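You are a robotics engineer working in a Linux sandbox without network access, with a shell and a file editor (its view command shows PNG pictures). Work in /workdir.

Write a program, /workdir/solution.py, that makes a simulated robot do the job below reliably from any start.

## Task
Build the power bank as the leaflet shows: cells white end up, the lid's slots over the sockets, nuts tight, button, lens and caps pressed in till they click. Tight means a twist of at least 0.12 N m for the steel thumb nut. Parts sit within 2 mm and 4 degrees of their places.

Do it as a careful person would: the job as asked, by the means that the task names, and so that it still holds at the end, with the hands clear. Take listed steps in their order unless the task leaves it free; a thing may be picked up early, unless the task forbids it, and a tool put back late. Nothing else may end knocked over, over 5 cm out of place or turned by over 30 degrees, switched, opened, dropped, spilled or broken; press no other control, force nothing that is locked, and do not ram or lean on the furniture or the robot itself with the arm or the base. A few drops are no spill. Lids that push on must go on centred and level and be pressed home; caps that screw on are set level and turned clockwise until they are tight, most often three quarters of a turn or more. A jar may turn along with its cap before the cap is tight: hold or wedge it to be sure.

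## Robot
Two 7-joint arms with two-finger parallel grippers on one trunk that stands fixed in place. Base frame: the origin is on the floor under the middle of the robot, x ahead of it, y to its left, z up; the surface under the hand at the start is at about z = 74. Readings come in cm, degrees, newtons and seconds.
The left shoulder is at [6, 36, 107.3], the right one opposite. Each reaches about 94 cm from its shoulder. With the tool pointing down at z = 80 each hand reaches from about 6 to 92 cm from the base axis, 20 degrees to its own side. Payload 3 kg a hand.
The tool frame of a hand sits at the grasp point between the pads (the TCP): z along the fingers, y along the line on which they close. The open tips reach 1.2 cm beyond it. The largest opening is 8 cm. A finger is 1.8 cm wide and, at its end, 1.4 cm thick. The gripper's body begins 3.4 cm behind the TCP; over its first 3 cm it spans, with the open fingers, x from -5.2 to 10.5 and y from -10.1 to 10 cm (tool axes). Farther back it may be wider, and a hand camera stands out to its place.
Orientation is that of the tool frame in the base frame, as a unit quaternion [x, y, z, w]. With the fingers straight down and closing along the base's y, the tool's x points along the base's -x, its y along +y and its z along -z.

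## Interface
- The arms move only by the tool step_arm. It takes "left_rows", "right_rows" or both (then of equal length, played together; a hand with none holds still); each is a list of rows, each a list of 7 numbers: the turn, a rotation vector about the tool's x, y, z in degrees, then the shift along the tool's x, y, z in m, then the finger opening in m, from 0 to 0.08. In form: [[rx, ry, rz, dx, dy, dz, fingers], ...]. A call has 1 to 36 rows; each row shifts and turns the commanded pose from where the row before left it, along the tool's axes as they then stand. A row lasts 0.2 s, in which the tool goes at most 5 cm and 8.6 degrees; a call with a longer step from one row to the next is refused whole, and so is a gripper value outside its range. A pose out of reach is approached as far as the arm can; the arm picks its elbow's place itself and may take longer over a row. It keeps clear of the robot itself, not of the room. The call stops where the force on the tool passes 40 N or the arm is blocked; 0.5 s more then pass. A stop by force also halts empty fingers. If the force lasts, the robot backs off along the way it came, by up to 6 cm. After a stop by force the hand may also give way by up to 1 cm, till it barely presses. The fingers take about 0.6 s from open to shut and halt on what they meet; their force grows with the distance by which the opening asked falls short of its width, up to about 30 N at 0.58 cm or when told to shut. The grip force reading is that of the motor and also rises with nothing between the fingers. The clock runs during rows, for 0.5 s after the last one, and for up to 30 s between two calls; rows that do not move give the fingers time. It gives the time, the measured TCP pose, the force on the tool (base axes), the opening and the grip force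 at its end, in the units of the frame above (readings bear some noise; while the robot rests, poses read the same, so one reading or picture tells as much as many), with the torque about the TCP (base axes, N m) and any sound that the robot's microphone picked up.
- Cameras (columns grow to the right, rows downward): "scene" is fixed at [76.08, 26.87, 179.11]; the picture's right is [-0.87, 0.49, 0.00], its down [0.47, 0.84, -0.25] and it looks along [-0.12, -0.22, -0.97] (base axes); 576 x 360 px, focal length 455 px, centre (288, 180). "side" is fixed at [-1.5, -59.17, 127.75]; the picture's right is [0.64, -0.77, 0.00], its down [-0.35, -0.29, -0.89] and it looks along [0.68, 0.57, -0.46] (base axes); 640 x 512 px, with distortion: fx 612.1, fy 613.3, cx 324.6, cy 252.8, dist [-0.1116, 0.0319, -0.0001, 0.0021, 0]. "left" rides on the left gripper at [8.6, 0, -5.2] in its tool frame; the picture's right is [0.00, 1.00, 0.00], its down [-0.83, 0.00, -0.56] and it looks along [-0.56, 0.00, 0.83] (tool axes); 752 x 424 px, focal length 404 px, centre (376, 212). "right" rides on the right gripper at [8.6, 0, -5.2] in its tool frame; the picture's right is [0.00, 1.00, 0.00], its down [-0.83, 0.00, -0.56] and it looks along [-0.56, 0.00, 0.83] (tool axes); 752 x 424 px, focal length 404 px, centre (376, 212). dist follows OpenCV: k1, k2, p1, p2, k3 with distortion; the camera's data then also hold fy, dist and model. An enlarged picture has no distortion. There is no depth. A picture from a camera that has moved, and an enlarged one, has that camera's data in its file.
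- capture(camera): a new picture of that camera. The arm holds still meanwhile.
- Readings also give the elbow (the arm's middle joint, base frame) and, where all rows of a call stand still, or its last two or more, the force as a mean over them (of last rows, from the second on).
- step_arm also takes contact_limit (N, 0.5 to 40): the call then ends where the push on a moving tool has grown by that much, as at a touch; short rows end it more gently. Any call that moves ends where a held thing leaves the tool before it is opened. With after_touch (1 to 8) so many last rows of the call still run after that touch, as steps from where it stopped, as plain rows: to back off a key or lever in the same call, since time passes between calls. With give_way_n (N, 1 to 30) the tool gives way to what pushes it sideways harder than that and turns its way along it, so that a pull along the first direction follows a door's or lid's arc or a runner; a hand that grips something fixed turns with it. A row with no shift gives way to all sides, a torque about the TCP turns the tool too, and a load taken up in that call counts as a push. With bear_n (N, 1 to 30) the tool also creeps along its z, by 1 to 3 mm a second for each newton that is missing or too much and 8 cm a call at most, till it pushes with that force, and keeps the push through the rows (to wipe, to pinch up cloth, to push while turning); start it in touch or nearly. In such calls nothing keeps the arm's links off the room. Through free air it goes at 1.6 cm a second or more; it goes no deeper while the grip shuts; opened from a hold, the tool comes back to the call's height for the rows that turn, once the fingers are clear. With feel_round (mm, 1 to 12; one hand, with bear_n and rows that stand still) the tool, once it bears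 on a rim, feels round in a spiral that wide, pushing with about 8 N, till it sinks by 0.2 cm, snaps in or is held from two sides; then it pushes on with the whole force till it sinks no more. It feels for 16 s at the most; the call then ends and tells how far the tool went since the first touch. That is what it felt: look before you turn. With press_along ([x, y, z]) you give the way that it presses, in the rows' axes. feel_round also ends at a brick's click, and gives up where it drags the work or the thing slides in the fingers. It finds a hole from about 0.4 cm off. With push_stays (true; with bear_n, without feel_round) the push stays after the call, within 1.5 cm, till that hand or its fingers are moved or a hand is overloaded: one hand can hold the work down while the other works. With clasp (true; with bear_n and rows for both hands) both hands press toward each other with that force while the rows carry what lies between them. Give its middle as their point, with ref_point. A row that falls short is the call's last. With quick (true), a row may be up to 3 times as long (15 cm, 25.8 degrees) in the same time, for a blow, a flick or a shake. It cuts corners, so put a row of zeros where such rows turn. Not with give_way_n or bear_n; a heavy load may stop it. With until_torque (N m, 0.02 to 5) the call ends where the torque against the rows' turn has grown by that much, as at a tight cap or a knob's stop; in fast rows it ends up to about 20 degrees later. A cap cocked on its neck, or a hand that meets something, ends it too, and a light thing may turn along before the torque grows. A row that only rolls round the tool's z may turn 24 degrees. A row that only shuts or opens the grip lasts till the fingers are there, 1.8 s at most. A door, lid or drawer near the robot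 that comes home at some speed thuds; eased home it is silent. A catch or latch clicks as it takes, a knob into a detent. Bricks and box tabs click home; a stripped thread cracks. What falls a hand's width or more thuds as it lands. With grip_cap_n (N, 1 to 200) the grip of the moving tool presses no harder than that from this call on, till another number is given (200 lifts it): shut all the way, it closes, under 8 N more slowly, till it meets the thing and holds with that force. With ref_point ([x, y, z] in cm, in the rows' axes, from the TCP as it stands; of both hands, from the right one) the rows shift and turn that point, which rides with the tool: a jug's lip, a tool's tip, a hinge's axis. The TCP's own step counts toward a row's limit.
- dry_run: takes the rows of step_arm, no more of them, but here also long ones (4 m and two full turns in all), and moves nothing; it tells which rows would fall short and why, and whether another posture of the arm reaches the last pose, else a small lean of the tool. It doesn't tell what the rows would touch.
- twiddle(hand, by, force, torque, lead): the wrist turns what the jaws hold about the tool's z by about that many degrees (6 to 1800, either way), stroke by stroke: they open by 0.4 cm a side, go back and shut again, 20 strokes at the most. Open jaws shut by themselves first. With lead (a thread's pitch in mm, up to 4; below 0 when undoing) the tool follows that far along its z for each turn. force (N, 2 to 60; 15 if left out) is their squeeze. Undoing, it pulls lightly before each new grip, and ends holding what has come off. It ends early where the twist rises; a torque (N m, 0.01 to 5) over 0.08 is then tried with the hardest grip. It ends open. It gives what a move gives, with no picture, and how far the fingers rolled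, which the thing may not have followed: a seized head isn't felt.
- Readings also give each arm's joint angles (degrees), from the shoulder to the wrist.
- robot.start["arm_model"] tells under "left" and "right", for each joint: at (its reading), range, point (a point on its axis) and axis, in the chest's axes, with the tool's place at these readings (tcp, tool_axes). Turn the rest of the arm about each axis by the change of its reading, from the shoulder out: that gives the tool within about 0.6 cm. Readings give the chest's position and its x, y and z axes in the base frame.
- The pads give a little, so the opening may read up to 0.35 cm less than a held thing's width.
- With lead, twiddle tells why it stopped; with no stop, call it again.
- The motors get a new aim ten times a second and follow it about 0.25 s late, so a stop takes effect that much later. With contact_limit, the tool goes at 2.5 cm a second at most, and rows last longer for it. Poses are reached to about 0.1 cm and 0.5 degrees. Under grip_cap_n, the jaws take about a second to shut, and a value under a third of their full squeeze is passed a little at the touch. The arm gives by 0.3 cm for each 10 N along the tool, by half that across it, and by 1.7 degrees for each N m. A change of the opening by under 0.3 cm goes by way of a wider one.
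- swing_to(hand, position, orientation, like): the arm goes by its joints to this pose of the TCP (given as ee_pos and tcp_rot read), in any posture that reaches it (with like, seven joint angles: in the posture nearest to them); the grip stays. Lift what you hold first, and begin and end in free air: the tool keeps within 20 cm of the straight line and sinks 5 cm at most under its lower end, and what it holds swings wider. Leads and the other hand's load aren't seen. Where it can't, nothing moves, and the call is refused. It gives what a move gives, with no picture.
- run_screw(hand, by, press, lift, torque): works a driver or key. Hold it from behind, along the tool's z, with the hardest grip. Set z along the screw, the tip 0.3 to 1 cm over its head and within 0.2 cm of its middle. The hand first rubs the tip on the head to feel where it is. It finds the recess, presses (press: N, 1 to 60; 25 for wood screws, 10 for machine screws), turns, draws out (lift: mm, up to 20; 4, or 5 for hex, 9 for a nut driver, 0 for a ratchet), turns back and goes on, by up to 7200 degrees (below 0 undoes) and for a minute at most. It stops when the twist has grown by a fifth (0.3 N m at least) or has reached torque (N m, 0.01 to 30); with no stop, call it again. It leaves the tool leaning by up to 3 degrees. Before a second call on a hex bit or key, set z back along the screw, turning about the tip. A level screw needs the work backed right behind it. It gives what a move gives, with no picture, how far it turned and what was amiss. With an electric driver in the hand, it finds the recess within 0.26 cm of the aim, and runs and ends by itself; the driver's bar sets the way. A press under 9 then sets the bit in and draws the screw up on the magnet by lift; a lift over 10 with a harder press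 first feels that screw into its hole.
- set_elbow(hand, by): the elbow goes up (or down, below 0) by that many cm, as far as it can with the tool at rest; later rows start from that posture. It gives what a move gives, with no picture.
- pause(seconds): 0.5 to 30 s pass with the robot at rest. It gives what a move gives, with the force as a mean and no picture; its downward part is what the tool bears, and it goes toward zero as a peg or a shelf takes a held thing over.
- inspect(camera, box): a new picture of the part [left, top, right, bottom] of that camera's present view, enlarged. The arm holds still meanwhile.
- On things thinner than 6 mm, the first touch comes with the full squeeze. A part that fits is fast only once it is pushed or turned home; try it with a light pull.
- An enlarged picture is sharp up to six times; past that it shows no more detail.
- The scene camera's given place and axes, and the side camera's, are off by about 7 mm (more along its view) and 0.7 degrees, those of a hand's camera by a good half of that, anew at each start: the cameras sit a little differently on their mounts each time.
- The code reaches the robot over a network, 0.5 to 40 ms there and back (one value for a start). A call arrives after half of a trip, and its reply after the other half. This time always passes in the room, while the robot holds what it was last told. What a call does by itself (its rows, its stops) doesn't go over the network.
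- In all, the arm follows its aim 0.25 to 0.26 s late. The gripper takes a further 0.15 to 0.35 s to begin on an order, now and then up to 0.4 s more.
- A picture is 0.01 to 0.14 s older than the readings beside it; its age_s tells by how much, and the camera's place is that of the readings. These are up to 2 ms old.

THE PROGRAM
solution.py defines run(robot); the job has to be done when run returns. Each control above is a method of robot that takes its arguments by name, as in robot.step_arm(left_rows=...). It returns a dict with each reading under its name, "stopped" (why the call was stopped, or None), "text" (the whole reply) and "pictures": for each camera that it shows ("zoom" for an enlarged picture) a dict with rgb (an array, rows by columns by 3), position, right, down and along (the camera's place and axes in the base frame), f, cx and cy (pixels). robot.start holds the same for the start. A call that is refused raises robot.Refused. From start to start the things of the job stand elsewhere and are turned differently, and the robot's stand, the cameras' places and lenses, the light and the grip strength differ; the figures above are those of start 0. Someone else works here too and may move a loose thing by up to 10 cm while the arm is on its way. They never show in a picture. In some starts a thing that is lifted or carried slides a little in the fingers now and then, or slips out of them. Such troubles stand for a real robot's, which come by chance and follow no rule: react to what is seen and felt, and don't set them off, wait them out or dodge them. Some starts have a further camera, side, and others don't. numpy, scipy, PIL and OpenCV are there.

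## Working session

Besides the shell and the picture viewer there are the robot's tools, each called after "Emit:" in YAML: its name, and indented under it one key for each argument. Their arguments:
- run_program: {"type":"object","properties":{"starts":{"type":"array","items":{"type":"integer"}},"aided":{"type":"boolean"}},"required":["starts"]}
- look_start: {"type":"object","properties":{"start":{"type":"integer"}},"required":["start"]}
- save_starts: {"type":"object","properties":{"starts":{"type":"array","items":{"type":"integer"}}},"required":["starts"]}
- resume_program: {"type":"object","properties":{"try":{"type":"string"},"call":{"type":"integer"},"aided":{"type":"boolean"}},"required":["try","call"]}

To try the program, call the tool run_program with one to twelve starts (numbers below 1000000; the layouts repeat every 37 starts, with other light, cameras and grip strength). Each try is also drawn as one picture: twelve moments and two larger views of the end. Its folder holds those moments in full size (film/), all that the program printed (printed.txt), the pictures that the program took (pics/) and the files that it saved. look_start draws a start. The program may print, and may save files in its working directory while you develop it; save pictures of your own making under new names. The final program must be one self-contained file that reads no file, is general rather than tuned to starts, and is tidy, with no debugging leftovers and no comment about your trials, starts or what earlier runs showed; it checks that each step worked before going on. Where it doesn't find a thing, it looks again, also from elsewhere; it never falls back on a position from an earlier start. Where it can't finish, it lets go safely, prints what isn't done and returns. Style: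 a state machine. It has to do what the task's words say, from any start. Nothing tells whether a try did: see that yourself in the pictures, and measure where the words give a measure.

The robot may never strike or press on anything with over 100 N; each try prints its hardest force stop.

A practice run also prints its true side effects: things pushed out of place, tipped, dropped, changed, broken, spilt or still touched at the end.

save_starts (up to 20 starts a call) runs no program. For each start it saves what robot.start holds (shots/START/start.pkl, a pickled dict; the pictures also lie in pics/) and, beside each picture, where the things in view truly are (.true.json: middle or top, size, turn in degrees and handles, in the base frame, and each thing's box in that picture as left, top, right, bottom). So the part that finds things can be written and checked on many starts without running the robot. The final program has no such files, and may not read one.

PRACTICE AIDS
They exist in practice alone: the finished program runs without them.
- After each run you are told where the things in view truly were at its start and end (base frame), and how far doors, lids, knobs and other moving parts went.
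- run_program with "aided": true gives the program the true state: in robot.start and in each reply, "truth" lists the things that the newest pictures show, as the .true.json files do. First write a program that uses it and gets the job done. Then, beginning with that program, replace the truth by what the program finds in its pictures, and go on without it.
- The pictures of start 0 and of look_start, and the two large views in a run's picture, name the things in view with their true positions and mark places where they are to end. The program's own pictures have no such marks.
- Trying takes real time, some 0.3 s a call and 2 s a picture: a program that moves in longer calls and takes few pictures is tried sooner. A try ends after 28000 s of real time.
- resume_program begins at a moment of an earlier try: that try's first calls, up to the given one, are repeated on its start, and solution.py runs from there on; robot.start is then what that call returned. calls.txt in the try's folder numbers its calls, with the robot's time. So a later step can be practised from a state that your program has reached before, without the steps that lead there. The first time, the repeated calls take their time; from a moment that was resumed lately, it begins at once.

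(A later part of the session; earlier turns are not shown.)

```bash
cd /workdir; cat src/f_kinds.py src/h_room.py
```

```text
# ----------------------------------------------------------------------------------------------
# The kinds of part: how each looks, how it can lie and how it can be held
# ----------------------------------------------------------------------------------------------

UPRIGHT, INVERTED, ON_SIDE, KEELED, ON_END = np.eye(4), turn(EX, 180), turn(EX, 90), turn(EX, 56), turn(EY, 90)
SLIGHT_TILTS = (0, 7, -7, 15, -15)
TILTS = (*SLIGHT_TILTS, 28, -28, 40, -40)
STEEP_TILTS = (56, -56, 72, -72, 90, -90)


@dataclass(eq=False)
class Hold:
    grip: np.ndarray        # the tool's pose in the part's frame
    width: float
    cost: float
    seats: bool = False     # whether the part may be put in its place from this hold
    lay: np.ndarray = None  # of a rough hold, which is good only for moving the part: the way in which that lay


def holds(tips, width, tilt=0, spin=0, cost=0.0, seats=False):
    """The fingertips' middle at a point, closing along y (before the spin), tilted from straight down.

    There are two such holds, with the camera on either side.
    """
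    grip = turn(EZ, spin) @ shift(*tips) @ turn(EY, -tilt) @ DOWN @ shift(0, 0, -FINGER_TIP)
    return [Hold(grip @ turn(EZ, roll), width, cost, seats) for roll in (0, 180)]


def from_above(lowest, width, tilts=(0,), along=0.0, cost=0.0, seats=(0,), spin=0):
    """Holds in which the fingers reach down to a height. Tilted pads are set so that their lower corner grips."""
    found = []
    for tilt in tilts:
        angle = abs(tilt)
        corner = FINGER_HALF_WIDTH * math.cos(math.radians(angle))
        forward = min(0.015 * angle, corner) if angle <= 45 else corner + 0.45 * (angle - 45) / 45
        found += holds((along + math.copysign(forward, tilt), 0, lowest + FINGER_HALF_WIDTH * math.sin(math.radians(angle))),
                       width, tilt, spin, cost + min(angle, 45) / 25 + abs(along) / 4, tilt in seats)
    return found


def from_below(highest, width, tilts=(0,), along=0.0, cost=0.0, spin=0):
    return [Hold(INVERTED @ hold.grip, width, hold.cost)
            for hold in from_above(-highest, width, tilts, along, cost, spin=spin)]


def by_the_neck(length, width, cost=0.0, spin=0):
    """Holds on the narrow lower end of a nut or a plug."""
    return [hold for tilts, along in ((TILTS + STEEP_TILTS, 0), ((0,), 0.35), ((0,), -0.35))
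            for hold in from_below(length - 0.06, width, tilts, along, cost + abs(along) / 2, spin)]


def by_the_head(lowest, width, seats=TILTS, cost=0.0, spin=0):
    return [hold for tilts, along in ((TILTS + STEEP_TILTS, 0), ((0,), 0.35), ((0,), -0.35))
            for hold in from_above(lowest, width, tilts, along, cost + abs(along), seats, spin)]


@dataclass(eq=False)
class Kind:
    name: str
    shape: Shape
    count: int
    colour: tuple           # Lab
    colour_spread: tuple
    symmetry: int           # the least turn about its z after which it is the same
    rests: list             # the ways in which it can lie
    parks: list             # those in which it stays when it is put down
    holds: list
    reversible: bool = False    # whether it is the same upside down

    @property
    def middle(self):
        return self.shape.ball[0]

    @cached_property
    def size(self):
        return float(np.ptp(self.shape.skin, axis=0).max())

    @cached_property
    def breadth(self):
        return float(np.ptp(self.shape.skin, axis=0)[:2].min() if self.size > 2 else self.size)

    @property
    def small(self):
        return self.size < 2

    @cached_property
    def turns(self):
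        turns = [turn(EZ, angle) for angle in range(0, 360, self.symmetry)]
        return turns + [self.end_for_end @ t for t in turns if self.reversible]

    @cached_property
    def end_for_end(self):
        return shift(0, 0, 2 * self.middle[2]) @ INVERTED

    @cached_property
    def odd_rests(self):
        """The ways in which it may lie when it leans on something."""
        if self.small:
            axes = [EX] if self.symmetry == ROUND else [EX, EY]
            return [turn(axis, angle) for axis in axes for angle in (18, 38, 72, 108, 125, 143, 162)]
        return [turn(EY if abs(rest[2, 2]) > 0.99 else EX, pitch) @ rest for rest in self.rests for pitch in (10, 18)] + [ON_SIDE]

    def yaws(self, rest, step):
        """The headings in which it looks different when it lies that way."""
        period = self.symmetry if abs(rest[2, 2]) > 0.999 else 360
        return np.linspace(0, period, max(1, round(period / step)) if period > ROUND else 1, endpoint=False)

    def resting(self, rest, x, y, level, yaw=0.0):
        """The pose in which it lies that way on a level, with its middle over x and y."""
        pose = rest @ shift(*-self.middle)
        return flat(x, y, level - apply(pose, self.shape.skin)[:, 2].min(), yaw) @ pose

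    def likeness(self, colours):
        return np.exp(-0.5 * (((colours - np.float32(self.colour)) / np.float32(self.colour_spread)) ** 2).sum(-1))


ROUND = 15
BOTH_WAYS, ALL_WAYS = [UPRIGHT, INVERTED], [UPRIGHT, INVERTED, ON_SIDE, KEELED]
CELL = Kind("cell", cell_shape(), 8, (50, -30, 18), (25, 10, 10), ROUND, [UPRIGHT, ON_SIDE], [UPRIGHT],
            from_above(4.8, 1.82, (*TILTS, 50, -50), seats=SLIGHT_TILTS) + from_above(5.35, 1.82, cost=0.8)
            + from_below(1.7, 1.82, TILTS, cost=0.5)
            + [hold for z in (1.0, 2.2, 3.2, 4.6, 5.5) for slant in (0, 15, -15, 30, -30, -43)
               for hold in holds((0.78 - FINGER_HALF_WIDTH * math.sin(math.radians(abs(slant))), 0, z), 1.82, 90 + slant,
                                 cost=1.0 + abs(z - 3) / 5)])
CHARGER = Kind("charging board", charger_shape(), 1, (31, 10, -29), (18, 7, 10), 360, [UPRIGHT, ON_SIDE, inverse(ON_SIDE)], [],
               from_above(5.28, 0.15)
               + [Hold(turn(EX, -90 * side) @ hold.grip, hold.width, hold.cost) for side in (1, -1) for lowest in (0.04, -0.1)
                  for hold in holds((-2.0 * side, 0, lowest), 5.78, spin=90, cost=1.2 + 2 * lowest)])
BAR = Kind("contact bar", bar_shape(), 2, (41, 42, 23), (18, 10, 9), 180, BOTH_WAYS, BOTH_WAYS,
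           [hold for along in (0, 1.2, -1.2, 2.3, -2.3, 3.2, -3.2) for tilts in [(0, 14, -14, 28, -28)]
            for hold in from_above(0.15, 2.2, tilts, along) + from_below(0.72, 2.2, tilts, along)
            + from_above(0.35, 2.2, along=along, cost=0.3)])
SOCKET_BOARD = Kind("socket board", socket_board_shape(), 1, (36, -24, 11), (12, 7, 7), 360, BOTH_WAYS, [],
                    from_above(-0.6, 5.0) + from_above(0.3, 3.0, (0, 15, -15), cost=1.5, spin=90)
                    + [hold for along in (2.3, -2.3) for hold in from_below(0.6, 5.0, (0, 15, -15), along)])
SLEEVE = Kind("sleeve", sleeve_shape(), 1, (30, 0, -19), (18, 6, 8), 180, [UPRIGHT, ON_SIDE, ON_END], [UPRIGHT],
              from_above(5.6, 5.97, TILTS, seats=SLIGHT_TILTS)
              + [hold for wall, spin in ((2.9, 0), (4.7, 90)) for tilt in TILTS
                 for hold in holds((0, wall, 6.2), 0.2, tilt, spin, 1.5 + abs(tilt) / 25)], reversible=True)
LID = Kind("lid", lid_shape(), 1, (58, 0, -4), (12, 4, 4), 360, BOTH_WAYS, BOTH_WAYS,
           from_above(-0.4, 6.0) + [hold for along in (0, 2.2, -2.2) for hold in
                                    from_above(0.12, 6.0, (0, 15, -15), along, 0.6) + from_below(0.58, 6.0, along=along)])
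NUT = Kind("nut", nut_shape(), 2, (72, 0, 0), (30, 5, 5), ROUND, ALL_WAYS, BOTH_WAYS,
           from_above(0.2, 1.8, TILTS) + from_above(0.55, 1.8, cost=0.3) + by_the_head(0.55, 1.8, (), 0.5)
           + by_the_neck(0.416, 1.2))
BUTTON = Kind("button", plug_shape(0.346, 0.647, 1.35, 0.6), 1, (45, 33, 42), (20, 10, 12), ROUND, ALL_WAYS, [INVERTED],
              by_the_head(0.69, 1.3) + by_the_neck(0.59, 0.69))
LENS = Kind("lens", plug_shape(0.498, 0.8, 1.5, 0.57), 1, (75, -1, 7), (22, 5, 5), ROUND, ALL_WAYS, BOTH_WAYS,
            by_the_head(0.69, 1.6) + by_the_neck(0.59, 1.0))
CAP = Kind("cap", cap_shape(), 2, (16, 0, 0), (12, 7, 7), 180, [*ALL_WAYS, ON_END], BOTH_WAYS,
           by_the_head(0.72, 0.97) + by_the_head(0.72, 1.58, cost=0.6, spin=90)
           + by_the_neck(0.637, 0.46) + by_the_neck(0.637, 1.22, 0.3, 90))
KINDS = [CELL, CHARGER, BAR, SOCKET_BOARD, SLEEVE, LID, NUT, BUTTON, LENS, CAP]
PLUGS = [BUTTON, LENS, CAP]


@dataclass(eq=False)
class Part:
    kind: Kind
    pose: np.ndarray
    score: float = 0.0          # the share of its edges that were seen
    evidence: float = 0.0       # how many more of them than chance would give
    sure: bool = False          # whether it is known well enough to be gripped
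    leeway: float = 0.0         # how much farther than usual it may be from that pose
    doomed: bool = None         # whether the finished bank would leave no room to grip it, once that is worked out

    @property
    def body(self):
        return self.kind.shape, self.pose

    @property
    def middle(self):
        return apply(self.pose, self.kind.middle)

    @property
    def skin(self):
        return apply(self.pose, self.kind.shape.skin)

    def hidden(self, eye, things):
        """The share of it that these things hide from an eye."""
        points = self.skin[::1 + len(self.kind.shape.skin) // 40]
        return 1 - in_sight(points + 0.25 * EZ, eye, things, 0.2).mean()


# ----------------------------------------------------------------------------------------------
# Room for the hands. Nothing on the table overhangs, so a map of heights tells where a hand fits,
# and a hand that fits can come and go straight from above.
# ----------------------------------------------------------------------------------------------

CLEAR_HEIGHT, LOW_HEIGHT = TABLE + 12.5, TABLE + 8.5    # above all that stands on the table, and above every loose part


class Relief:
    def __init__(self, things, centre, radius, pitch):
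        self.pitch, self.count = pitch, round(2 * radius / pitch)
        self.corner = np.asarray(centre[:2], float) - radius
        heights = np.zeros((self.count, self.count), np.float32)
        for shape, pose in things:
            if distance(apply(pose, shape.ball[0])[:2], centre[:2]) < 1.5 * radius + shape.ball[1]:
                for solid, corners in zip(shape.solids, shape.corners):
                    self.add(heights, solid, apply(pose, corners), pose)
        self.widened = {0: heights}

    def add(self, heights, solid, corners, pose):
        outline = cv2.convexHull(np.round((corners[:, :2] - self.corner) / self.pitch * 16).astype(np.int32))
        low = np.clip(outline.min((0, 1)) // 16 - 1, 0, self.count)
        high = np.clip(outline.max((0, 1)) // 16 + 2, 0, self.count)
        if (high > low).all():
            mask = cv2.fillConvexPoly(np.zeros((high - low)[::-1], np.uint8), outline - np.int32(16 * low), 1, shift=4)
            rows, columns = np.nonzero(mask) + low[::-1, None]
            normals = solid[0] @ pose[:3, :3].T
            up = normals[:, 2] > 0.05
            places = np.c_[columns, rows] * self.pitch + self.corner
            tops = ((solid[1] + normals @ pose[:3, 3])[up] - places @ normals[up, :2].T) / normals[up, 2]
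            heights[rows, columns] = np.maximum(heights[rows, columns], np.minimum(tops.min(1), corners[:, 2].max()) - TABLE)

    def intrusion(self, points, margin):
        """How far the points would have to rise to be clear of all that is within the margin of them."""
        cells = round(margin / self.pitch)
        if cells not in self.widened:
            self.widened[cells] = cv2.dilate(self.widened[0],
                                             cv2.getStructuringElement(cv2.MORPH_ELLIPSE, (2 * cells + 1,) * 2))
        index = np.clip((points[..., :2] - self.corner) / self.pitch + 0.5, 0, self.count - 1).astype(int)
        return (self.widened[cells][index[..., 1], index[..., 0]] + TABLE - points[..., 2]).max(-1)

    def shortfall(self, points, floor):
        """How far the points would have to rise to be well clear of it all, and above the floor."""
        return max(2 + self.intrusion(points, 2), floor - points[:, 2].min())


def table_relief(things):
    return Relief(things, (60, 0), 85, 0.25)


def gripper_shape():
    """The gripper's body, its camera and the wrist, in the tool's frame."""
    shape = Shape().block(0, 0, -10.3, -3.4, 6.6, 20.4).block(-4.2, 0, -9, -4.0, 2.0, 9)
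    return shape.block(6.9, 0, -9.5, -3.4, 7.2, 5).barrel(0, 0, -25, -10.3, 5.5)


GRIPPER = gripper_shape()
GRIPPER_POINTS = GRIPPER.skin[np.unique(np.round(GRIPPER.skin / 0.9), axis=0, return_index=True)[1]]
WRIST_BALL = 7.0 * np.array([unit(p) for p in itertools.product((-1, 0, 1), (-1, 0, 1), (-1, -0.4, 0)) if any(p)])


@cache
def finger_points(width, opening):
    """Points on the room that the fingers, which widen from their tips, sweep between two openings (tool's frame)."""
    square = [(a, b) for a in np.linspace(-1, 1, 7) for b in np.linspace(0, 1, 8)]
    rim = [(a, b) for a, b in square if abs(a) == 1 or b in (0, 1)]
    points = np.array([(a * (FINGER_HALF_WIDTH + 0.045 * up),
                        width / 2 + b * ((opening - width) / 2 + min(FINGER_THICKNESS + 0.31 * up, 2.65)), FINGER_TIP - up)
                       for up in np.arange(0, 4.7, 0.33) for a, b in (rim if up else square)])
    return np.vstack([points, points * [1, -1, 1]])


@cache
def finger_room(width, opening):
    left, right = np.split(finger_points(width, opening), 2)
    return Shape().hull(left).hull(right)


def grippers_clash(link, a, b):
    """Whether two grippers would touch. `link` is b's pose in a's frame; a and b are their (width, opening)."""
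    for pose, own, other in ((link, a, b), (inverse(link), b, a)):
        fingers = np.vstack([apply(pose @ shift(0, 0, -back), finger_points(*other)) for back in (0, 1.5)])
        body = apply(pose, GRIPPER_POINTS)
        if (finger_room(*own).holds_any(fingers, 0.05) or GRIPPER.holds_any(np.vstack([fingers, body]), 0.8)
                or finger_room(*own).holds_any(body, 0.8)):
            return True
    return False


def body_points(hand, pose):
    """Points on a hand's gripper and wrist at this pose."""
    return np.vstack([apply(pose, GRIPPER_POINTS), hand.wrist(pose) + WRIST_BALL])
```

```bash
cd /workdir; cat src/g_finding.py; cat src/c_models.py
```

```text
# ----------------------------------------------------------------------------------------------
# Finding things in pictures
# ----------------------------------------------------------------------------------------------

BASE, TRAY, RACK, LEAFLET, TERMINAL = base_shape(), tray_shape(), rack_shape(), leaflet_shape(), terminal_shape()
LEAST_MERIT = 0.2
STANDING = [1, 1, 0.02, 0.05, 0.05, 5]       # the spread of a pose that is free only on its level


def showing(views, shape, pose, screens=(), most=6):
    """The views that show most of a shape."""
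    points = apply(pose, shape.points[::3])
    shares = [view.shows(points, screens=screens).mean() for view in views]
    return [views[k] for k in np.argsort(shares)[::-1][:most] if shares[k] > max(0.05, 0.3 * max(shares))]


def find_furniture(wide_views, views, shape, yaws, screens=(), last_seen=None):
    """The pose of a large thing that stands on the table, or None."""
    def fitted(guess):
        near = showing(views, shape, guess)
        pose = fit_pose(near, shape, guess, STANDING, 0.6, screens) if near else guess
        return (support(near, shape, pose, screens, 0.1) if near else 0.0), pose

    found = [(0.35, None)] + ([] if last_seen is None else [fitted(last_seen)])
    if found[-1][0] < 0.55:
        found += map(fitted, sweep(wide_views, shape, [flat(68, -5, TABLE, yaw) for yaw in yaws], (35, 52), 0.5, 5))
    return max(found, key=lambda pair: pair[0])[1]


def top_of(things, points):
    """The height of the highest of the things over each point, or the table's."""
    tops = np.full(len(points), TABLE)
    for shape, pose in things:
        for normals, offsets in shape.solids:
            normals = normals @ pose[:3, :3].T
            room = offsets + normals @ pose[:3, 3] - points[:, :2] @ normals[:, :2].T
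            heights = room / np.where(np.abs(normals[:, 2]) < 1e-6, 1e-6, normals[:, 2])
            up = normals[:, 2] > -1e-6
            top = heights[:, up].min(1)
            tops = np.where(top >= heights[:, ~up].max(1), np.maximum(tops, top), tops)
    return tops


def colour_match(views, part, screens=()):
    """How far the pictures have the part's colour at its place, and not all round it."""
    kind, points = part.kind, part.skin[::1 + len(part.kind.shape.skin) // 150]
    inside, around = [np.zeros(1)], [np.zeros(1)]
    for view in views:
        if (shown := view.shows(points, screens=screens)).any():
            middle, pixels = view.project(part.middle), view.project(points)
            inside.append(kind.likeness(view.colours(middle + 0.8 * (pixels[shown] - middle))[0]))
            rim = cv2.convexHull(np.float32(pixels))[:, 0] - middle
            rim *= 1 + 0.7 * view.scale(part.middle) / np.linalg.norm(rim, axis=1, keepdims=True)
            around.append(kind.likeness(view.colours(middle + rim)[0]))
    spill = np.concatenate(around).mean() * (kind.likeness(TABLE_LAB) < 0.1)
    inside = np.sort(np.concatenate(inside))
    return max(float(inside[len(inside) // 2:].mean() - 1.5 * spill), 0.0)


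def fit_part(views, kind, guess, reach_cm, screens, lean=0.0):
    """Fits a part that is free on its level, and may lean by about so many degrees."""
    pose = fit_pose(views, kind.shape, guess, [0.5, 0.5, 0.02 + 0.04 * lean, 0.1 + lean, 0.1 + lean, 10], reach_cm,
                    screens, about=shift(*apply(guess, kind.middle)))
    hits = edge_hits(views, kind.shape, pose, screens, 0.04)
    unscreened = sum(len(view.visible_edges(kind.shape, pose)[0]) for view in views)
    return Part(kind, pose, hits.sum() / max(len(hits), 0.65 * unscreened, 20), float((hits - 0.45).sum()))


def right_way_round(views, part, screens):
    """The part, turned end for end if it is a cell whose white end shows at the other end."""
    if part.kind is CELL:
        poses = part.pose, part.pose @ CELL.end_for_end
        as_thought, other_way = ((edge_hits(views, TERMINAL, pose, screens, 0.05) - 0.45).sum() for pose in poses)
        part.pose = poses[int(other_way > as_thought + 2)]
    return part


def fit_near(views, kind, point, radius, levels, screens, step, thorough, hunch=None):
    """The way in which a part of this kind lies near a point, as far as the views bear it out."""
    def fits(rests, levels, step, lean, count):
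        turn_step = float(np.clip(math.degrees(4 * step / kind.size), 7.5, 20 - lean))
        for rest in rests:
            poses = [kind.resting(rest, *point[:2], level, yaw) for level in levels for yaw in kind.yaws(rest, turn_step)]
            for guess in sweep(views, kind.shape, poses, radius, step, count):
                yield fit_part(views, kind, guess, (1.3 + 0.15 * lean) * step, screens, lean)

    best = max(fits(kind.rests, levels, step, 0, 2), key=lambda part: part.evidence)
    if thorough and best.score < 0.8:
        askew = max([*(fit_part(views, kind, pose, 2 * step, screens, 6) for pose in (best.pose, hunch) if pose is not None),
                     *fits(kind.rests, levels[:1], max(step, 0.1), 4, 7 if kind.small else 2),
                     *fits(kind.odd_rests, levels[:1], max(step, 0.1), 6, 2)], key=lambda part: part.evidence)
        if askew.evidence > best.evidence and askew.score > best.score + 0.08:
            return askew
    return best


def seeds(view, taken, kind, ground):
    """Points where a picture has something unexplained of this kind's colour, as (worth, point)."""
    scale = view.f / (view.eye[2] - TABLE)
    likeness = kind.likeness(view.colours()) * ~taken[::2, ::2]
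    if kind.small:
        edges = cv2.magnitude(*cv2.split(view.edge_field(1))[:2]) * ~taken
        for shape, pose in ground:
            for pixel in np.round(view.project(apply(pose, shape.points))).astype(int).tolist():
                cv2.circle(edges, pixel, round(0.62 * shape.spacing * scale), 0, -1)
        likeness = likeness * cv2.GaussianBlur(cv2.pyrDown(edges), (0, 0), 0.12 * scale)
    likeness = cv2.GaussianBlur(np.float32(likeness), (0, 0), min(0.3 * kind.size, 0.6) * scale / 2)
    rows, columns = np.nonzero((likeness == cv2.dilate(likeness, np.ones((7, 7)))) & (likeness > 0.02))
    for pixel, worth in zip(2.0 * np.c_[columns, rows], likeness[rows, columns]):
        point = view.on_level(pixel, TABLE + kind.middle[2])
        if within_reach(point):
            yield worth, view.on_level(pixel, top_of(ground, point[None])[0] + kind.middle[2])


def within_reach(point):
    return math.hypot(point[0] - 6, abs(point[1]) - 36) < 92 and abs(point[1]) < 68 and point[0] > 34


def crowded(part, others):
    """Whether a part's middle lies in or right beside one of the others."""
    return any(other.kind.shape.holds_any(apply(inverse(other.pose), part.middle[None]), 0.5) for other in others)


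def lookalikes(kind):
    return (NUT, LENS) if kind in (NUT, LENS) else (kind,)


class Bench:
    """What stands and lies on the table."""

    def __init__(self, base):
        self.base = base
        self.furniture = {}         # the pose of each large thing's shape
        self.built = []
        self.loose = []
        self.doubtful = []          # likenesses of parts that were passed over for better ones
        self.strangers = []         # what the hands have met since the last survey, as (shape, pose)

    def ground(self):
        """What parts may lie on."""
        return [(shape, pose) for shape, pose in self.furniture.items() if shape is not LEAFLET]

    def fixed(self):
        return [(BASE, self.base), *self.furniture.items(), *(part.body for part in self.built)]

    def things(self, but=None):
        return self.fixed() + self.strangers + [part.body for part in self.loose if part is not but]

    def missing(self, kind):
        return kind.count - sum(part.kind is kind for part in self.built + self.loose)

    def levels(self, point, radius):
        """The heights of what a part near this point may be lying on."""
        around = point + radius * np.array([[0, 0, 0], *(turn(EZ, angle)[:3, 0] for angle in range(0, 360, 30))])
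        return np.unique(top_of([thing for thing in self.fixed() if thing[0] is not LEAFLET], around).round(2))[:2]

    def homes(self):
        """The places that tray and rack hold ready, as (kind, pose)."""
        tray, rack = self.furniture.get(TRAY), self.furniture.get(RACK)
        homes = [] if rack is None else [(CELL, rack @ shift(x, y, 0.4)) for x, y in RACK_HOLES]
        if tray is not None:
            homes += [(CHARGER, tray @ shift(-7.5, 8.5, 0.4) @ turn(EX, lean)) for lean in (-3.3, 3.3)]
            homes += [(SOCKET_BOARD, tray @ shift(-7.5, 0, 2.16)), (LID, tray @ shift(6.5, 7, 2.16))]
        return homes

    def adopt(self, candidates):
        """Takes the best candidates that are still wanted and not in the place of another part."""
        for part in sorted(candidates, key=lambda part: (not part.sure, -part.score)):
            if part.score > LEAST_MERIT and self.missing(part.kind) > 0 and not crowded(part, self.loose + self.built):
                part.sure |= not part.kind.small and part.kind is not BAR and part.pose[2, 2] > 0.995 and part.score > 0.45
                self.loose.append(part)
            elif part.score > LEAST_MERIT:
                part.sure = False
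                self.doubtful.append(part)

    def suspect(self):
        """The thing to have a close look at next, if there is one."""
        known = self.built + [part for part in self.loose if part.sure]
        unsure = [part for part in self.loose if not part.sure]
        spare = [part for part in self.doubtful if any(map(self.missing, lookalikes(part.kind))) and not crowded(part, known)]
        return max(unsure or spare, key=lambda part: part.score, default=None)

    def replace(self, suspect, part):
        """Takes note of what a close look has shown in a suspect's place: a part, or None."""
        def others(parts):
            return [other for other in parts if other.kind not in lookalikes(suspect.kind)
                    or distance(other.middle, suspect.middle) > 0.8]

        parts, self.loose, self.doubtful = others(self.loose), [], others(self.doubtful)
        self.adopt(parts + ([part] if part else []))

    def rated(self, views, part):
        part.score *= math.sqrt(colour_match(views, part, self.things()))
        return part

    def confirmed(self, views, part):
        """The part as these views show it near the pose it is thought to have."""
        near = showing(views, part.kind.shape, part.pose, self.fixed(), 4)
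        if not near:
            return Part(part.kind, part.pose)
        seen = fit_part(near, part.kind, part.pose, 0.25, self.fixed())
        seen = seen if part.kind is CHARGER else self.rated(near, seen)
        if part.sure and distance(seen.middle, part.middle) < 0.15:
            seen.pose, seen.sure = part.pose, True
        return seen

    def take_stock(self, wide_views, views):
        """Finds all that is on the table in the pictures of a survey."""
        furniture, known = self.furniture, [part for part in self.loose if part.sure]
        self.furniture, self.loose, self.doubtful, self.strangers = {}, [], [], []
        for shape, yaws in ((LEAFLET, np.arange(-125, -54, 2.5)), (TRAY, np.arange(-135, -44, 2.5)),
                            (RACK, np.arange(-180, 0, 6))):
            if (pose := find_furniture(wide_views, views, shape, yaws, self.fixed(), furniture.get(shape))) is not None:
                self.furniture[shape] = pose
        for view in wide_views + views:
            view.balance(self.fixed())
        for expected in (known, [Part(kind, pose) for kind, pose in self.homes()]):
            seen = [self.confirmed(views, part) for part in expected if self.missing(part.kind)]
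            self.adopt(part for part in seen if part.score > 1.75 * LEAST_MERIT)
        for group in ([SLEEVE, SOCKET_BOARD, CHARGER, LID], [CELL, BAR], [NUT, BUTTON, LENS, CAP]):
            self.adopt(self.candidates(views, wide_views if SLEEVE in group else views, list(filter(self.missing, group))))

    def candidates(self, views, seed_views, kinds):
        """Fits parts of these kinds wherever the seed views have their colour."""
        solid = [thing for thing in self.things() if thing[0] not in (TRAY, RACK)]
        peaks = {kind: [] for kind in kinds}
        for view in seed_views if kinds else []:
            taken = view.cover(solid, 0.15) | ~view.open
            for kind in kinds:
                peaks[kind] += seeds(view, taken, kind, self.ground())
        for kind in kinds:
            tried = []
            for _, point in sorted(peaks[kind], key=lambda peak: -peak[0]):
                if len(tried) < self.missing(kind) + 5 and all(distance(point[:2], other) > min(0.6 * kind.size, 3) for other in tried):
                    tried.append(point[:2])
                    upright = kind.resting(UPRIGHT, *point[:2], point[2] - kind.middle[2])
                    levels = self.levels(point, 0.45 * kind.size + 0.2)
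                    if near := showing(views, kind.shape, upright, self.fixed(), 4):
                        yield self.rated(near, fit_near(near, kind, point, 0.45 * kind.size + 0.2, levels, self.things(),
                                                        0.1 if kind.small else 0.25, len(levels) > 1 and kind is BAR))
# ----------------------------------------------------------------------------------------------
# The kit's dimensions. A part's frame has x along its length and z up, as it sits in the power bank.
# The base's frame stands on the table, with x to the robot's right and y away from it.
# ----------------------------------------------------------------------------------------------

TABLE = 74.0
STUD_X, STUD_TOP = 3.8, 10.27
ROW_Y, CELL_PITCH, POCKET_TOP = 1.65, 2.1, 2.6
RACK_HOLES = [(x, y) for x in (-6.6, -2.2, 2.2, 6.6) for y in (-2.4, 2.4)]
FINGER_HALF_WIDTH, FINGER_THICKNESS, FINGER_TIP = 0.87, 1.43, 1.2


def base_shape():
    shape = Shape(0.27).box(0, 0, 0, 0.51, 12.38, 8.78, foot=False).block(0, 0, 0.5, 0.9, 9.6, 6.0)
    for s in (-1, 1):
        shape.box(s * 7.28, 0, 0, 0.23, 2.18, 2.355, foot=False).barrel(s * 7.405, 0, 0.23, 0.52, 0.458, rims=(0, 1))
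        shape.box(s * 5.324, 0, 0.51, 0.985, 0.922, 3.965, foot=False)
        shape.box(0, s * 3.53, 0.51, 0.985, 5.97, 0.922, foot=False)
        shape.barrel(s * STUD_X, 0, 1.0, 10.04, 0.248, rims=(0, 0))
        shape.barrel(s * STUD_X, 0, 10.04, STUD_TOP, 0.248, 0.103, rims=(0, 1))
        shape.rectangle(0, s * 1.646, 2.592, 8.452, 2.177).rectangle(0, s * 1.646, 1.076, 8.197, 0.716)
        for k in (-1, 1):
            shape.block(0, s * 1.646 + k * 1.04, 0.9, 2.592, 8.452, 0.1)
        for k in range(-2, 3):
            shape.block(k * 2.088, s * 1.646, 0.9, 2.592, 0.1, 2.177)
    return shape


def tray_shape():
    shape = Shape(0.6).box(0, 0, 0, 1.38, 27, 23, foot=False)
    shape.circle(-1.5, -8.5, 1.38, 0.39).circle(3, -8.5, 1.38, 0.55)
    return shape.rectangle(7.2, -8.5, 1.38, 1.33, 0.58).rectangle(11.2, -8.5, 1.38, 1.33, 0.58)


def rack_shape():
    shape = Shape(0.45).box(0, 0, 0, 2.0, 18, 9.6, foot=False)
    for x, y in RACK_HOLES:
        shape.circle(x, y, 2.0, 0.95)
    return shape


def leaflet_shape():
    """The leaflet's leaning board with its printed frames; the origin is the middle of its foot."""
    shape = Shape(0.8).box(0, 14.85, -0.3, 0, 42, 29.7, foot=False)
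    for y in (0.85, 9.6, 18.25):
        shape.line((-20.15, y, 0), (20.15, y, 0))
    for k in range(6):
        shape.line(((k - 2.5) * 8.07, 9.6 if k in (2, 4) else 0.85, 0), ((k - 2.5) * 8.07, 26.8, 0))
    return shape.moved(shift(0, 0, 0.25) @ turn(EX, 60)).block(0, 9.7, 0, 0.2, 42, 19.4)


def finger_edges(opening):
    """The edges of a hand's own fingers that face its camera, in the tool's frame."""
    shape = Shape(0.08)
    for s in (-1, 1):
        pad = opening / 2
        for y in (pad + 0.948, pad + FINGER_THICKNESS):
            shape.line((FINGER_HALF_WIDTH, s * y, -0.4), (FINGER_HALF_WIDTH, s * y, 0.8))
        shape.line((FINGER_HALF_WIDTH, s * (pad + 0.1), -0.51), (FINGER_HALF_WIDTH, s * (pad + 0.9), -0.51))
        shape.line((0.7, s * (pad + 0.1), 1.146), (0.7, s * (pad + 1.25), 1.146))
    return shape


def finger_solids(opening):
    shape = Shape()
    for s in (-1, 1):
        shape.block(0, s * (opening / 2 + 0.68), -0.6, 1.1, 1.76, 1.54)
        shape.block(0, s * (opening / 2 + 1.2), -3.4, -0.5, 2.1, 2.6)
    return shape


def cell_shape():
    shape = Shape(0.12).barrel(0, 0, 0, 0.1, 0.77, 0.908, rims=(1, 0)).barrel(0, 0, 0.1, 6.4, 0.908, rims=(1, 0))
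    return shape.barrel(0, 0, 6.4, 6.5, 0.908, 0.758, rims=(0, 1)).circle(0, 0, 6.5, 0.397)


def terminal_shape():
    """The small disc in a cell's white end, which its other end lacks."""
    return Shape(0.08).circle(0, 0, 6.5, 0.397).block(0, 0, 0, 6.5, 1.5, 1.5)


def charger_shape():
    shape = Shape(0.15).box(0, 0, 0, 6.0, 5.78, 0.15)
    return shape.box(-1.3, -0.23, 2.6, 3.8, 1.2, 0.3).box(0.9, -0.14, 2.72, 3.72, 1.0, 0.12)


def bar_shape():
    shape = Shape(0.15).box(0, 0, 0, 0.86, 8.49, 2.2).rectangle(0, 0, 0.86, 7.6, 0.715).rectangle(0, 0, 0, 8.2, 1.9)
    for k in range(4):
        shape.circle((k - 1.5) * CELL_PITCH, 0, 0.86, 0.213)
    return shape


def socket_board_shape():
    shape = Shape(0.15).box(0, 0, 0, 0.15, 8.8, 5.0, corner=0.35)
    shape.box(0, 0, 0.15, 0.917, 3.0, 1.39).box(-1.3, 1.7, 0.15, 0.69, 0.8, 0.8)
    for s in (-1, 1):
        shape.circle(s * STUD_X, 0, 0.15, 0.287).box(s * 1.3, -1.7, 0.15, 0.907, 1.36, 0.596)
    return shape


def sleeve_shape():
    shape = Shape(0.25)
    for z in (0, 7.73):
        shape.rectangle(0, 0, z, 9.57, 5.97, corner=0.55).rectangle(0, 0, z, 9.2, 5.6, corner=0.4)
    for s in (-1, 1):
        shape.block(0, s * 2.892, 0, 7.73, 9.1, 0.185).block(s * 4.692, 0, 0, 7.73, 0.185, 5.5)
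        for t in (-1, 1):
            shape.barrel(s * 4.435, t * 2.635, 0, 7.73, 0.35, rims=(0, 0))
    return shape


def lid_shape():
    shape = Shape(0.15).box(0, 0, 0, 0.7, 9.6, 6.0, corner=0.5).rectangle(0, 0, 0.7, 2.99, 1.19)
    for s in (-1, 1):
        shape.circle(s * STUD_X, 0, 0.7, 0.277).rectangle(s * 1.3, -1.7, 0.7, 1.246, 0.506)
    return shape.circle(-1.3, 1.7, 0.7, 0.366).circle(1.3, 1.7, 0.7, 0.518)


def nut_shape():
    shape = Shape(0.07).barrel(0, 0, 0, 0.416, 0.6, rims=(1, 0)).barrel(0, 0, 0.416, 1.173, 0.913, rims=(1, 0))
    return shape.barrel(0, 0, 1.173, 1.3, 0.913, 0.82, rims=(0, 1)).circle(0, 0, 1.3, 0.286).circle(0, 0, 0, 0.286)


def plug_shape(stem, head, top, crown):
    shape = Shape(0.07).barrel(0, 0, 0, 0.16, stem - 0.1, stem, rims=(1, 0)).barrel(0, 0, 0.16, 0.59, stem, rims=(0, 1))
    return shape.barrel(0, 0, 0.59, 1.275, head, rims=(1, top > 1.4)).barrel(0, 0, 1.275, top, head, crown, rims=(0, 1))


def cap_shape():
    shape = Shape(0.07, outline_only=True).box(0, 0, 0.637, 1.365, 1.55, 0.957).box(0, 0, 0.165, 0.637, 1.21, 0.46)
    return shape.box(0, 0, 0, 0.165, 1.01, 0.26)
```

```bash
cd /workdir; cat src/e_robot.py; cat src/a_geometry.py
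```

```text
# ----------------------------------------------------------------------------------------------
# The robot's hands
# ----------------------------------------------------------------------------------------------

DOWN = frame((0, 0, 0), -EZ, -EX)
MAX_ROWS, MAX_OPENING = 36, 8.0
MIN_STRETCH, MAX_STRETCH, MAX_ROLL = 24.0, 71.2, 150.0
UPPER_ARM, FOREARM = 32.66, 39.28


def leaning(direction):
    """The least turn that takes straight down to this direction."""
    return turn(np.cross(-EZ, direction), angle_between(-EZ, direction))


def pointing(origin, direction=-EZ, yaw=0.0):
    """The tool pose with the fingers along direction. At yaw 0 the camera is on the robot's side."""
    return placed(leaning(direction) @ turn(EZ, yaw) @ DOWN, origin)


def tipped(heading, degrees):
    """Straight down, tipped by so many degrees toward a heading."""
    return (turn(EZ, heading) @ turn(EY, -degrees))[:3, :3] @ -EZ


def tool_yaw(pose):
    return yaw_of(inverse(leaning(pose[:3, 2])) @ pose @ inverse(DOWN))


def row_between(a, b, opening):
    step = untwist(inverse(a) @ b)
    return [*map(float, step[3:]), *map(float, step[:3] / 100), float(np.clip(opening, 0, MAX_OPENING)) / 100]


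class Hand:
    def __init__(self, rig, name):
        self.rig, self.name = rig, name
        self.side = 1 if name == "left" else -1
        self.shoulder = np.array([6.0, 36.0 * self.side, 107.3])
        self.read(rig.robot.start)
        picture = rig.robot.start["pictures"][name]
        self.mount = twist([8.645, 0, -5.24, -26.82, -26.82, 87.1])     # the camera's design place, until calibrated
        self.lens = {key: picture[key] for key in ("f", "cx", "cy")}
        self.picture_size = np.array(picture["rgb"].shape[1::-1])
        self.aim, self.opening = self.pose, min(self.width, MAX_OPENING)
        self.barred = []        # poses that the arm has turned out not to reach

    def read(self, reply):
        self.pose = shift(*reply[f"{self.name}_ee_pos"])
        self.pose[:3, :3] = Rotation.from_quat(reply[f"{self.name}_tcp_rot"]).as_matrix()
        self.width = reply[f"{self.name}_width"]
        self.joints = reply[f"{self.name}_joint angles"]

    def heading(self, point):
        return math.degrees(math.atan2(point[1] - self.shoulder[1], point[0] - self.shoulder[0]))

    def roll(self, pose):
        """How far the wrist is rolled from the middle of its range at this pose."""
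        return wrap(tool_yaw(pose) - self.heading(pose[:3, 3]) + 45 * self.side)

    def wrist(self, pose):
        """The middle of the wrist joint at this pose."""
        flange = pose[:3, 3] - 20.8 * pose[:3, 2]
        inward = self.shoulder - flange
        return flange + 8.8 * unit(inward - (inward @ pose[:3, 2]) * pose[:3, 2])

    def stretch(self, pose):
        return distance(self.wrist(pose), self.shoulder)

    def reaches(self, pose):
        return (MIN_STRETCH < self.stretch(pose) < MAX_STRETCH and abs(self.roll(pose)) < MAX_ROLL
                and not any(distance(pose[:2, 3], other[:2, 3]) < 2.5 and turn_between(pose, other) < 22 for other in self.barred))

    def posture(self, pose):
        """About the joint angles that put the tool at this pose with the elbow upright."""
        def corner(a, b, opposite):
            return math.degrees(math.acos(np.clip((a * a + b * b - opposite * opposite) / (2 * a * b), -1, 1)))

        wrist, span = self.wrist(pose), self.stretch(pose)
        heading = self.heading(wrist)
        shoulder = angle_between(wrist - self.shoulder, EZ) - corner(UPPER_ARM, span, FOREARM) - 14.6
        elbow = 206.8 - corner(UPPER_ARM, FOREARM, span)
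        lean = 90 - angle_between(pose[:3, 2], turn(EZ, heading)[:3, 0])
        return [-self.side * heading, shoulder, 0.0, elbow, 0.0, 180 - shoulder - elbow - lean, self.side * self.roll(pose) - 45]

    def past_tangle(self, poses):
        """The first pose of a way past where the upper arm is upright, for rows wind the shoulder up there; or None."""
        upright = [k for k, pose in enumerate(poses) if self.posture(pose)[1] < 8]
        if abs(self.joints[2]) > 65 or (upright and distance(poses[0][:2, 3], poses[-1][:2, 3]) > 6):
            return poses[min(max(upright, default=0) + 1, len(poses) - 1)]
        return None

    def swing(self, goal):
        """Goes to the goal by the joints, into a plain posture, if it can. Returns why it was stopped, or None."""
        try:
            reply = self.rig.call("swing_to", hand=self.name, position=goal[:3, 3].tolist(), like=self.posture(goal),
                                  orientation=Rotation.from_matrix(goal[:3, :3]).as_quat().tolist())
        except self.rig.robot.Refused:
            return None
        self.aim = self.pose if reply["stopped"] else goal
        return reply["stopped"]

    def line(self, start, goal, pace=4.8, degrees=8.0):
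        """Poses along a straight way, with the wrist rolling inside its range."""
        yaws = [self.roll(p) + self.heading(p[:3, 3]) - 45 * self.side for p in (start, goal)]
        if abs(wrap(yaws[1] - yaws[0])) < 15:
            yaws[1] = yaws[0] + wrap(yaws[1] - yaws[0])
        leans = [untwist(leaning(p[:3, 2]))[3:] for p in (start, goal)]
        swing = abs(yaws[1] - yaws[0]) + distance(*leans)
        count = max(1, math.ceil(distance(start[:3, 3], goal[:3, 3]) / pace - 1e-6), math.ceil(swing / degrees))
        return [placed(twist([0, 0, 0, *(leans[0] + t * (leans[1] - leans[0]))])
                       @ turn(EZ, yaws[0] + t * (yaws[1] - yaws[0])) @ DOWN,
                       start[:3, 3] + t * (goal[:3, 3] - start[:3, 3])) for t in np.arange(1, count + 1) / count]

    def way(self, *goals, **pace):
        poses = [self.aim]
        for goal in goals:
            poses += self.line(poses[-1], goal, **pace)
        return poses[1:]

    def move(self, *goals, opening=None, rest=1, pace=4.8, **options):
        """Goes through the goals and rests some rows. Returns why it was stopped, or None."""
        if opening is not None:
            self.opening = opening
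        poses = self.way(*goals, pace=pace)
        return self.rig.play({self: poses + [poses[-1] if poses else self.aim] * rest}, **options)

    def settle(self, goal, point=(0, 0, 0), within=0.05, **options):
        """Goes to the goal, and corrects the aim till a point of the tool is where it should be."""
        stopped = self.move(goal, rest=2, **options)
        for share in (0.85, 0.5, 0.4, 0.4):
            miss = apply(self.pose, point) - apply(goal, point)
            if stopped or np.abs(miss).max() < within or np.abs(miss).max() > 1:
                break
            self.aim = shift(*(share * miss)) @ self.aim
            stopped = self.move(goal, **options)
        return stopped

    def bear(self, force, *goals, **options):
        """Goes through the goals, or stands, while it presses straight down."""
        return self.move(*goals, bear_n=force, press_along=(-self.aim[2, :3]).tolist(), **options)

    def grip(self, force):
        self.move(opening=0, grip_cap_n=force)

    def can_go(self, *goals):
        poses = [self.aim, *self.way(*goals, pace=25, degrees=30)]
        rows = [row_between(a, b, self.opening) for a, b in zip(poses, poses[1:])]
        return "every row is in reach" in self.rig.robot.dry_run(**{f"{self.name}_rows": rows})["text"]

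    def seeing(self, target, away, direction=-EZ, yaw=0.0):
        """The tool pose from which the camera looks at the target from so far away."""
        camera = pointing((0, 0, 0), direction, yaw) @ self.mount
        return pointing(np.asarray(target) - away * camera[:3, 2] - camera[:3, 3], direction, yaw)

    def picture(self, box=None):
        if box is None:
            picture = self.rig.robot.capture(camera=self.name)["pictures"][self.name]
        else:
            picture = self.rig.robot.inspect(camera=self.name, box=[int(b) for b in box])["pictures"]["zoom"]
        return View(picture, self.pose, self.mount, [(finger_solids(self.width), self.pose)])

    def zoom(self, points, margin_cm=0.0):
        """A picture enlarged so that it just holds the points."""
        seen = apply(inverse(self.pose @ self.mount), np.atleast_2d(points))
        pixels = [self.lens["cx"], self.lens["cy"]] + self.lens["f"] * seen[:, :2] / np.maximum(seen[:, 2:], 1)
        half = np.ptp(pixels, axis=0) / 2 + margin_cm * self.lens["f"] / max(seen[:, 2].mean(), 1)
        half = np.clip((half / self.picture_size).max(), 1 / 12, 1 / 2) * self.picture_size
        middle = np.clip((pixels.min(0) + pixels.max(0)) / 2, half, self.picture_size - half)
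        return self.picture(np.r_[middle - half, middle + half])


class Rig:
    def __init__(self, robot):
        self.robot = robot
        self.clicks = self.drops = 0        # how often something was heard to snap in, and felt to leave the fingers
        self.left, self.right = self.hands = [Hand(self, "left"), Hand(self, "right")]

    def other(self, hand):
        return self.right if hand is self.left else self.left

    def call(self, control, **arguments):
        reply = getattr(self.robot, control)(**arguments)
        for hand in self.hands:
            hand.read(reply)
        self.clicks += bool(re.search("heard:.*(snap|click)", reply["text"]))
        self.drops += "left the tool" in reply["text"]
        return reply

    def play(self, ways, **options):
        """Plays a list of poses for one hand or for both. Returns why it was stopped, or None."""
        count = max(map(len, ways.values()))
        for first in range(0, count, MAX_ROWS):
            rows = {}
            for hand, way in ways.items():
                poses = [hand.aim] + (way + way[-1:] * (count - len(way)))[first:first + MAX_ROWS]
                rows[f"{hand.name}_rows"] = [row_between(a, b, hand.opening) for a, b in zip(poses, poses[1:])]
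                hand.aim = poses[-1]
            stopped = self.call("step_arm", **rows, **options)["stopped"]
            if not stopped and "bear_n" not in options and any(distance(h.aim[:3, 3], h.pose[:3, 3]) > 2 for h in ways):
                stopped = "the arm fell short"
            if stopped or "bear_n" in options:
                for hand in ways:
                    kept_turn = "row's line" in str(stopped) and turn_between(hand.aim, hand.pose) < 0.8
                    hand.aim = placed(hand.aim, hand.pose[:3, 3]) if kept_turn else hand.pose
            if stopped:
                return stopped
        return None


import heapq
import itertools
import math
import re
from collections import Counter
from contextlib import suppress
from dataclasses import dataclass, replace
from functools import cache, cached_property, lru_cache, partial

import cv2
import numpy as np
from scipy.optimize import least_squares
from scipy.spatial import ConvexHull
from scipy.spatial.transform import Rotation

cv2.setNumThreads(1)

# ----------------------------------------------------------------------------------------------
# Geometry. Lengths are in cm, angles in degrees, poses are 4 x 4 matrices.
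# ----------------------------------------------------------------------------------------------

EX, EY, EZ = np.eye(3)


def unit(v):
    return np.asarray(v, float) / max(math.hypot(*v), 1e-12)


def shift(x=0.0, y=0.0, z=0.0):
    pose = np.eye(4)
    pose[:3, 3] = x, y, z
    return pose


def turn(axis, degrees):
    pose = np.eye(4)
    pose[:3, :3] = cv2.Rodrigues(unit(axis) * math.radians(degrees))[0]
    return pose


def twist(six):
    """The pose made of a shift (three numbers) and a rotation vector (three more)."""
    pose = shift(*six[:3])
    pose[:3, :3] = cv2.Rodrigues(np.radians(np.asarray(six[3:], float)))[0]
    return pose


def untwist(pose):
    return np.r_[pose[:3, 3], Rotation.from_matrix(pose[:3, :3]).as_rotvec(degrees=True)]


def inverse(pose):
    out = np.eye(4)
    out[:3, :3] = pose[:3, :3].T
    out[:3, 3] = -pose[:3, :3].T @ pose[:3, 3]
    return out


def apply(pose, points):
    return np.asarray(points, float) @ pose[:3, :3].T + pose[:3, 3]


def frame(origin, z, x):
    """The pose at origin whose z axis is z and whose x axis is as near to x as can be."""
    z = unit(z)
    x = unit(np.asarray(x, float) - z * np.dot(x, z))
    pose = shift(*origin)
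    pose[:3, :3] = np.array([x, np.cross(z, x), z]).T
    return pose


def placed(pose, origin):
    out = pose.copy()
    out[:3, 3] = origin
    return out


def raised(pose, by):
    return shift(0, 0, by) @ pose


def at_least(pose, height):
    return raised(pose, max(0.0, height - pose[2, 3]))


def flat(x, y, z, yaw):
    return shift(x, y, z) @ turn(EZ, yaw)


def yaw_of(pose):
    return math.degrees(math.atan2(pose[1, 0], pose[0, 0]))


def angle_between(a, b):
    return math.degrees(math.acos(max(-1.0, min(unit(a) @ unit(b), 1.0))))


def turn_between(a, b):
    return float(np.linalg.norm(untwist(inverse(a) @ b)[3:]))


def wrap(degrees, period=360.0):
    return (degrees + period / 2) % period - period / 2


def distance(a, b):
    return math.dist(a, b)
```

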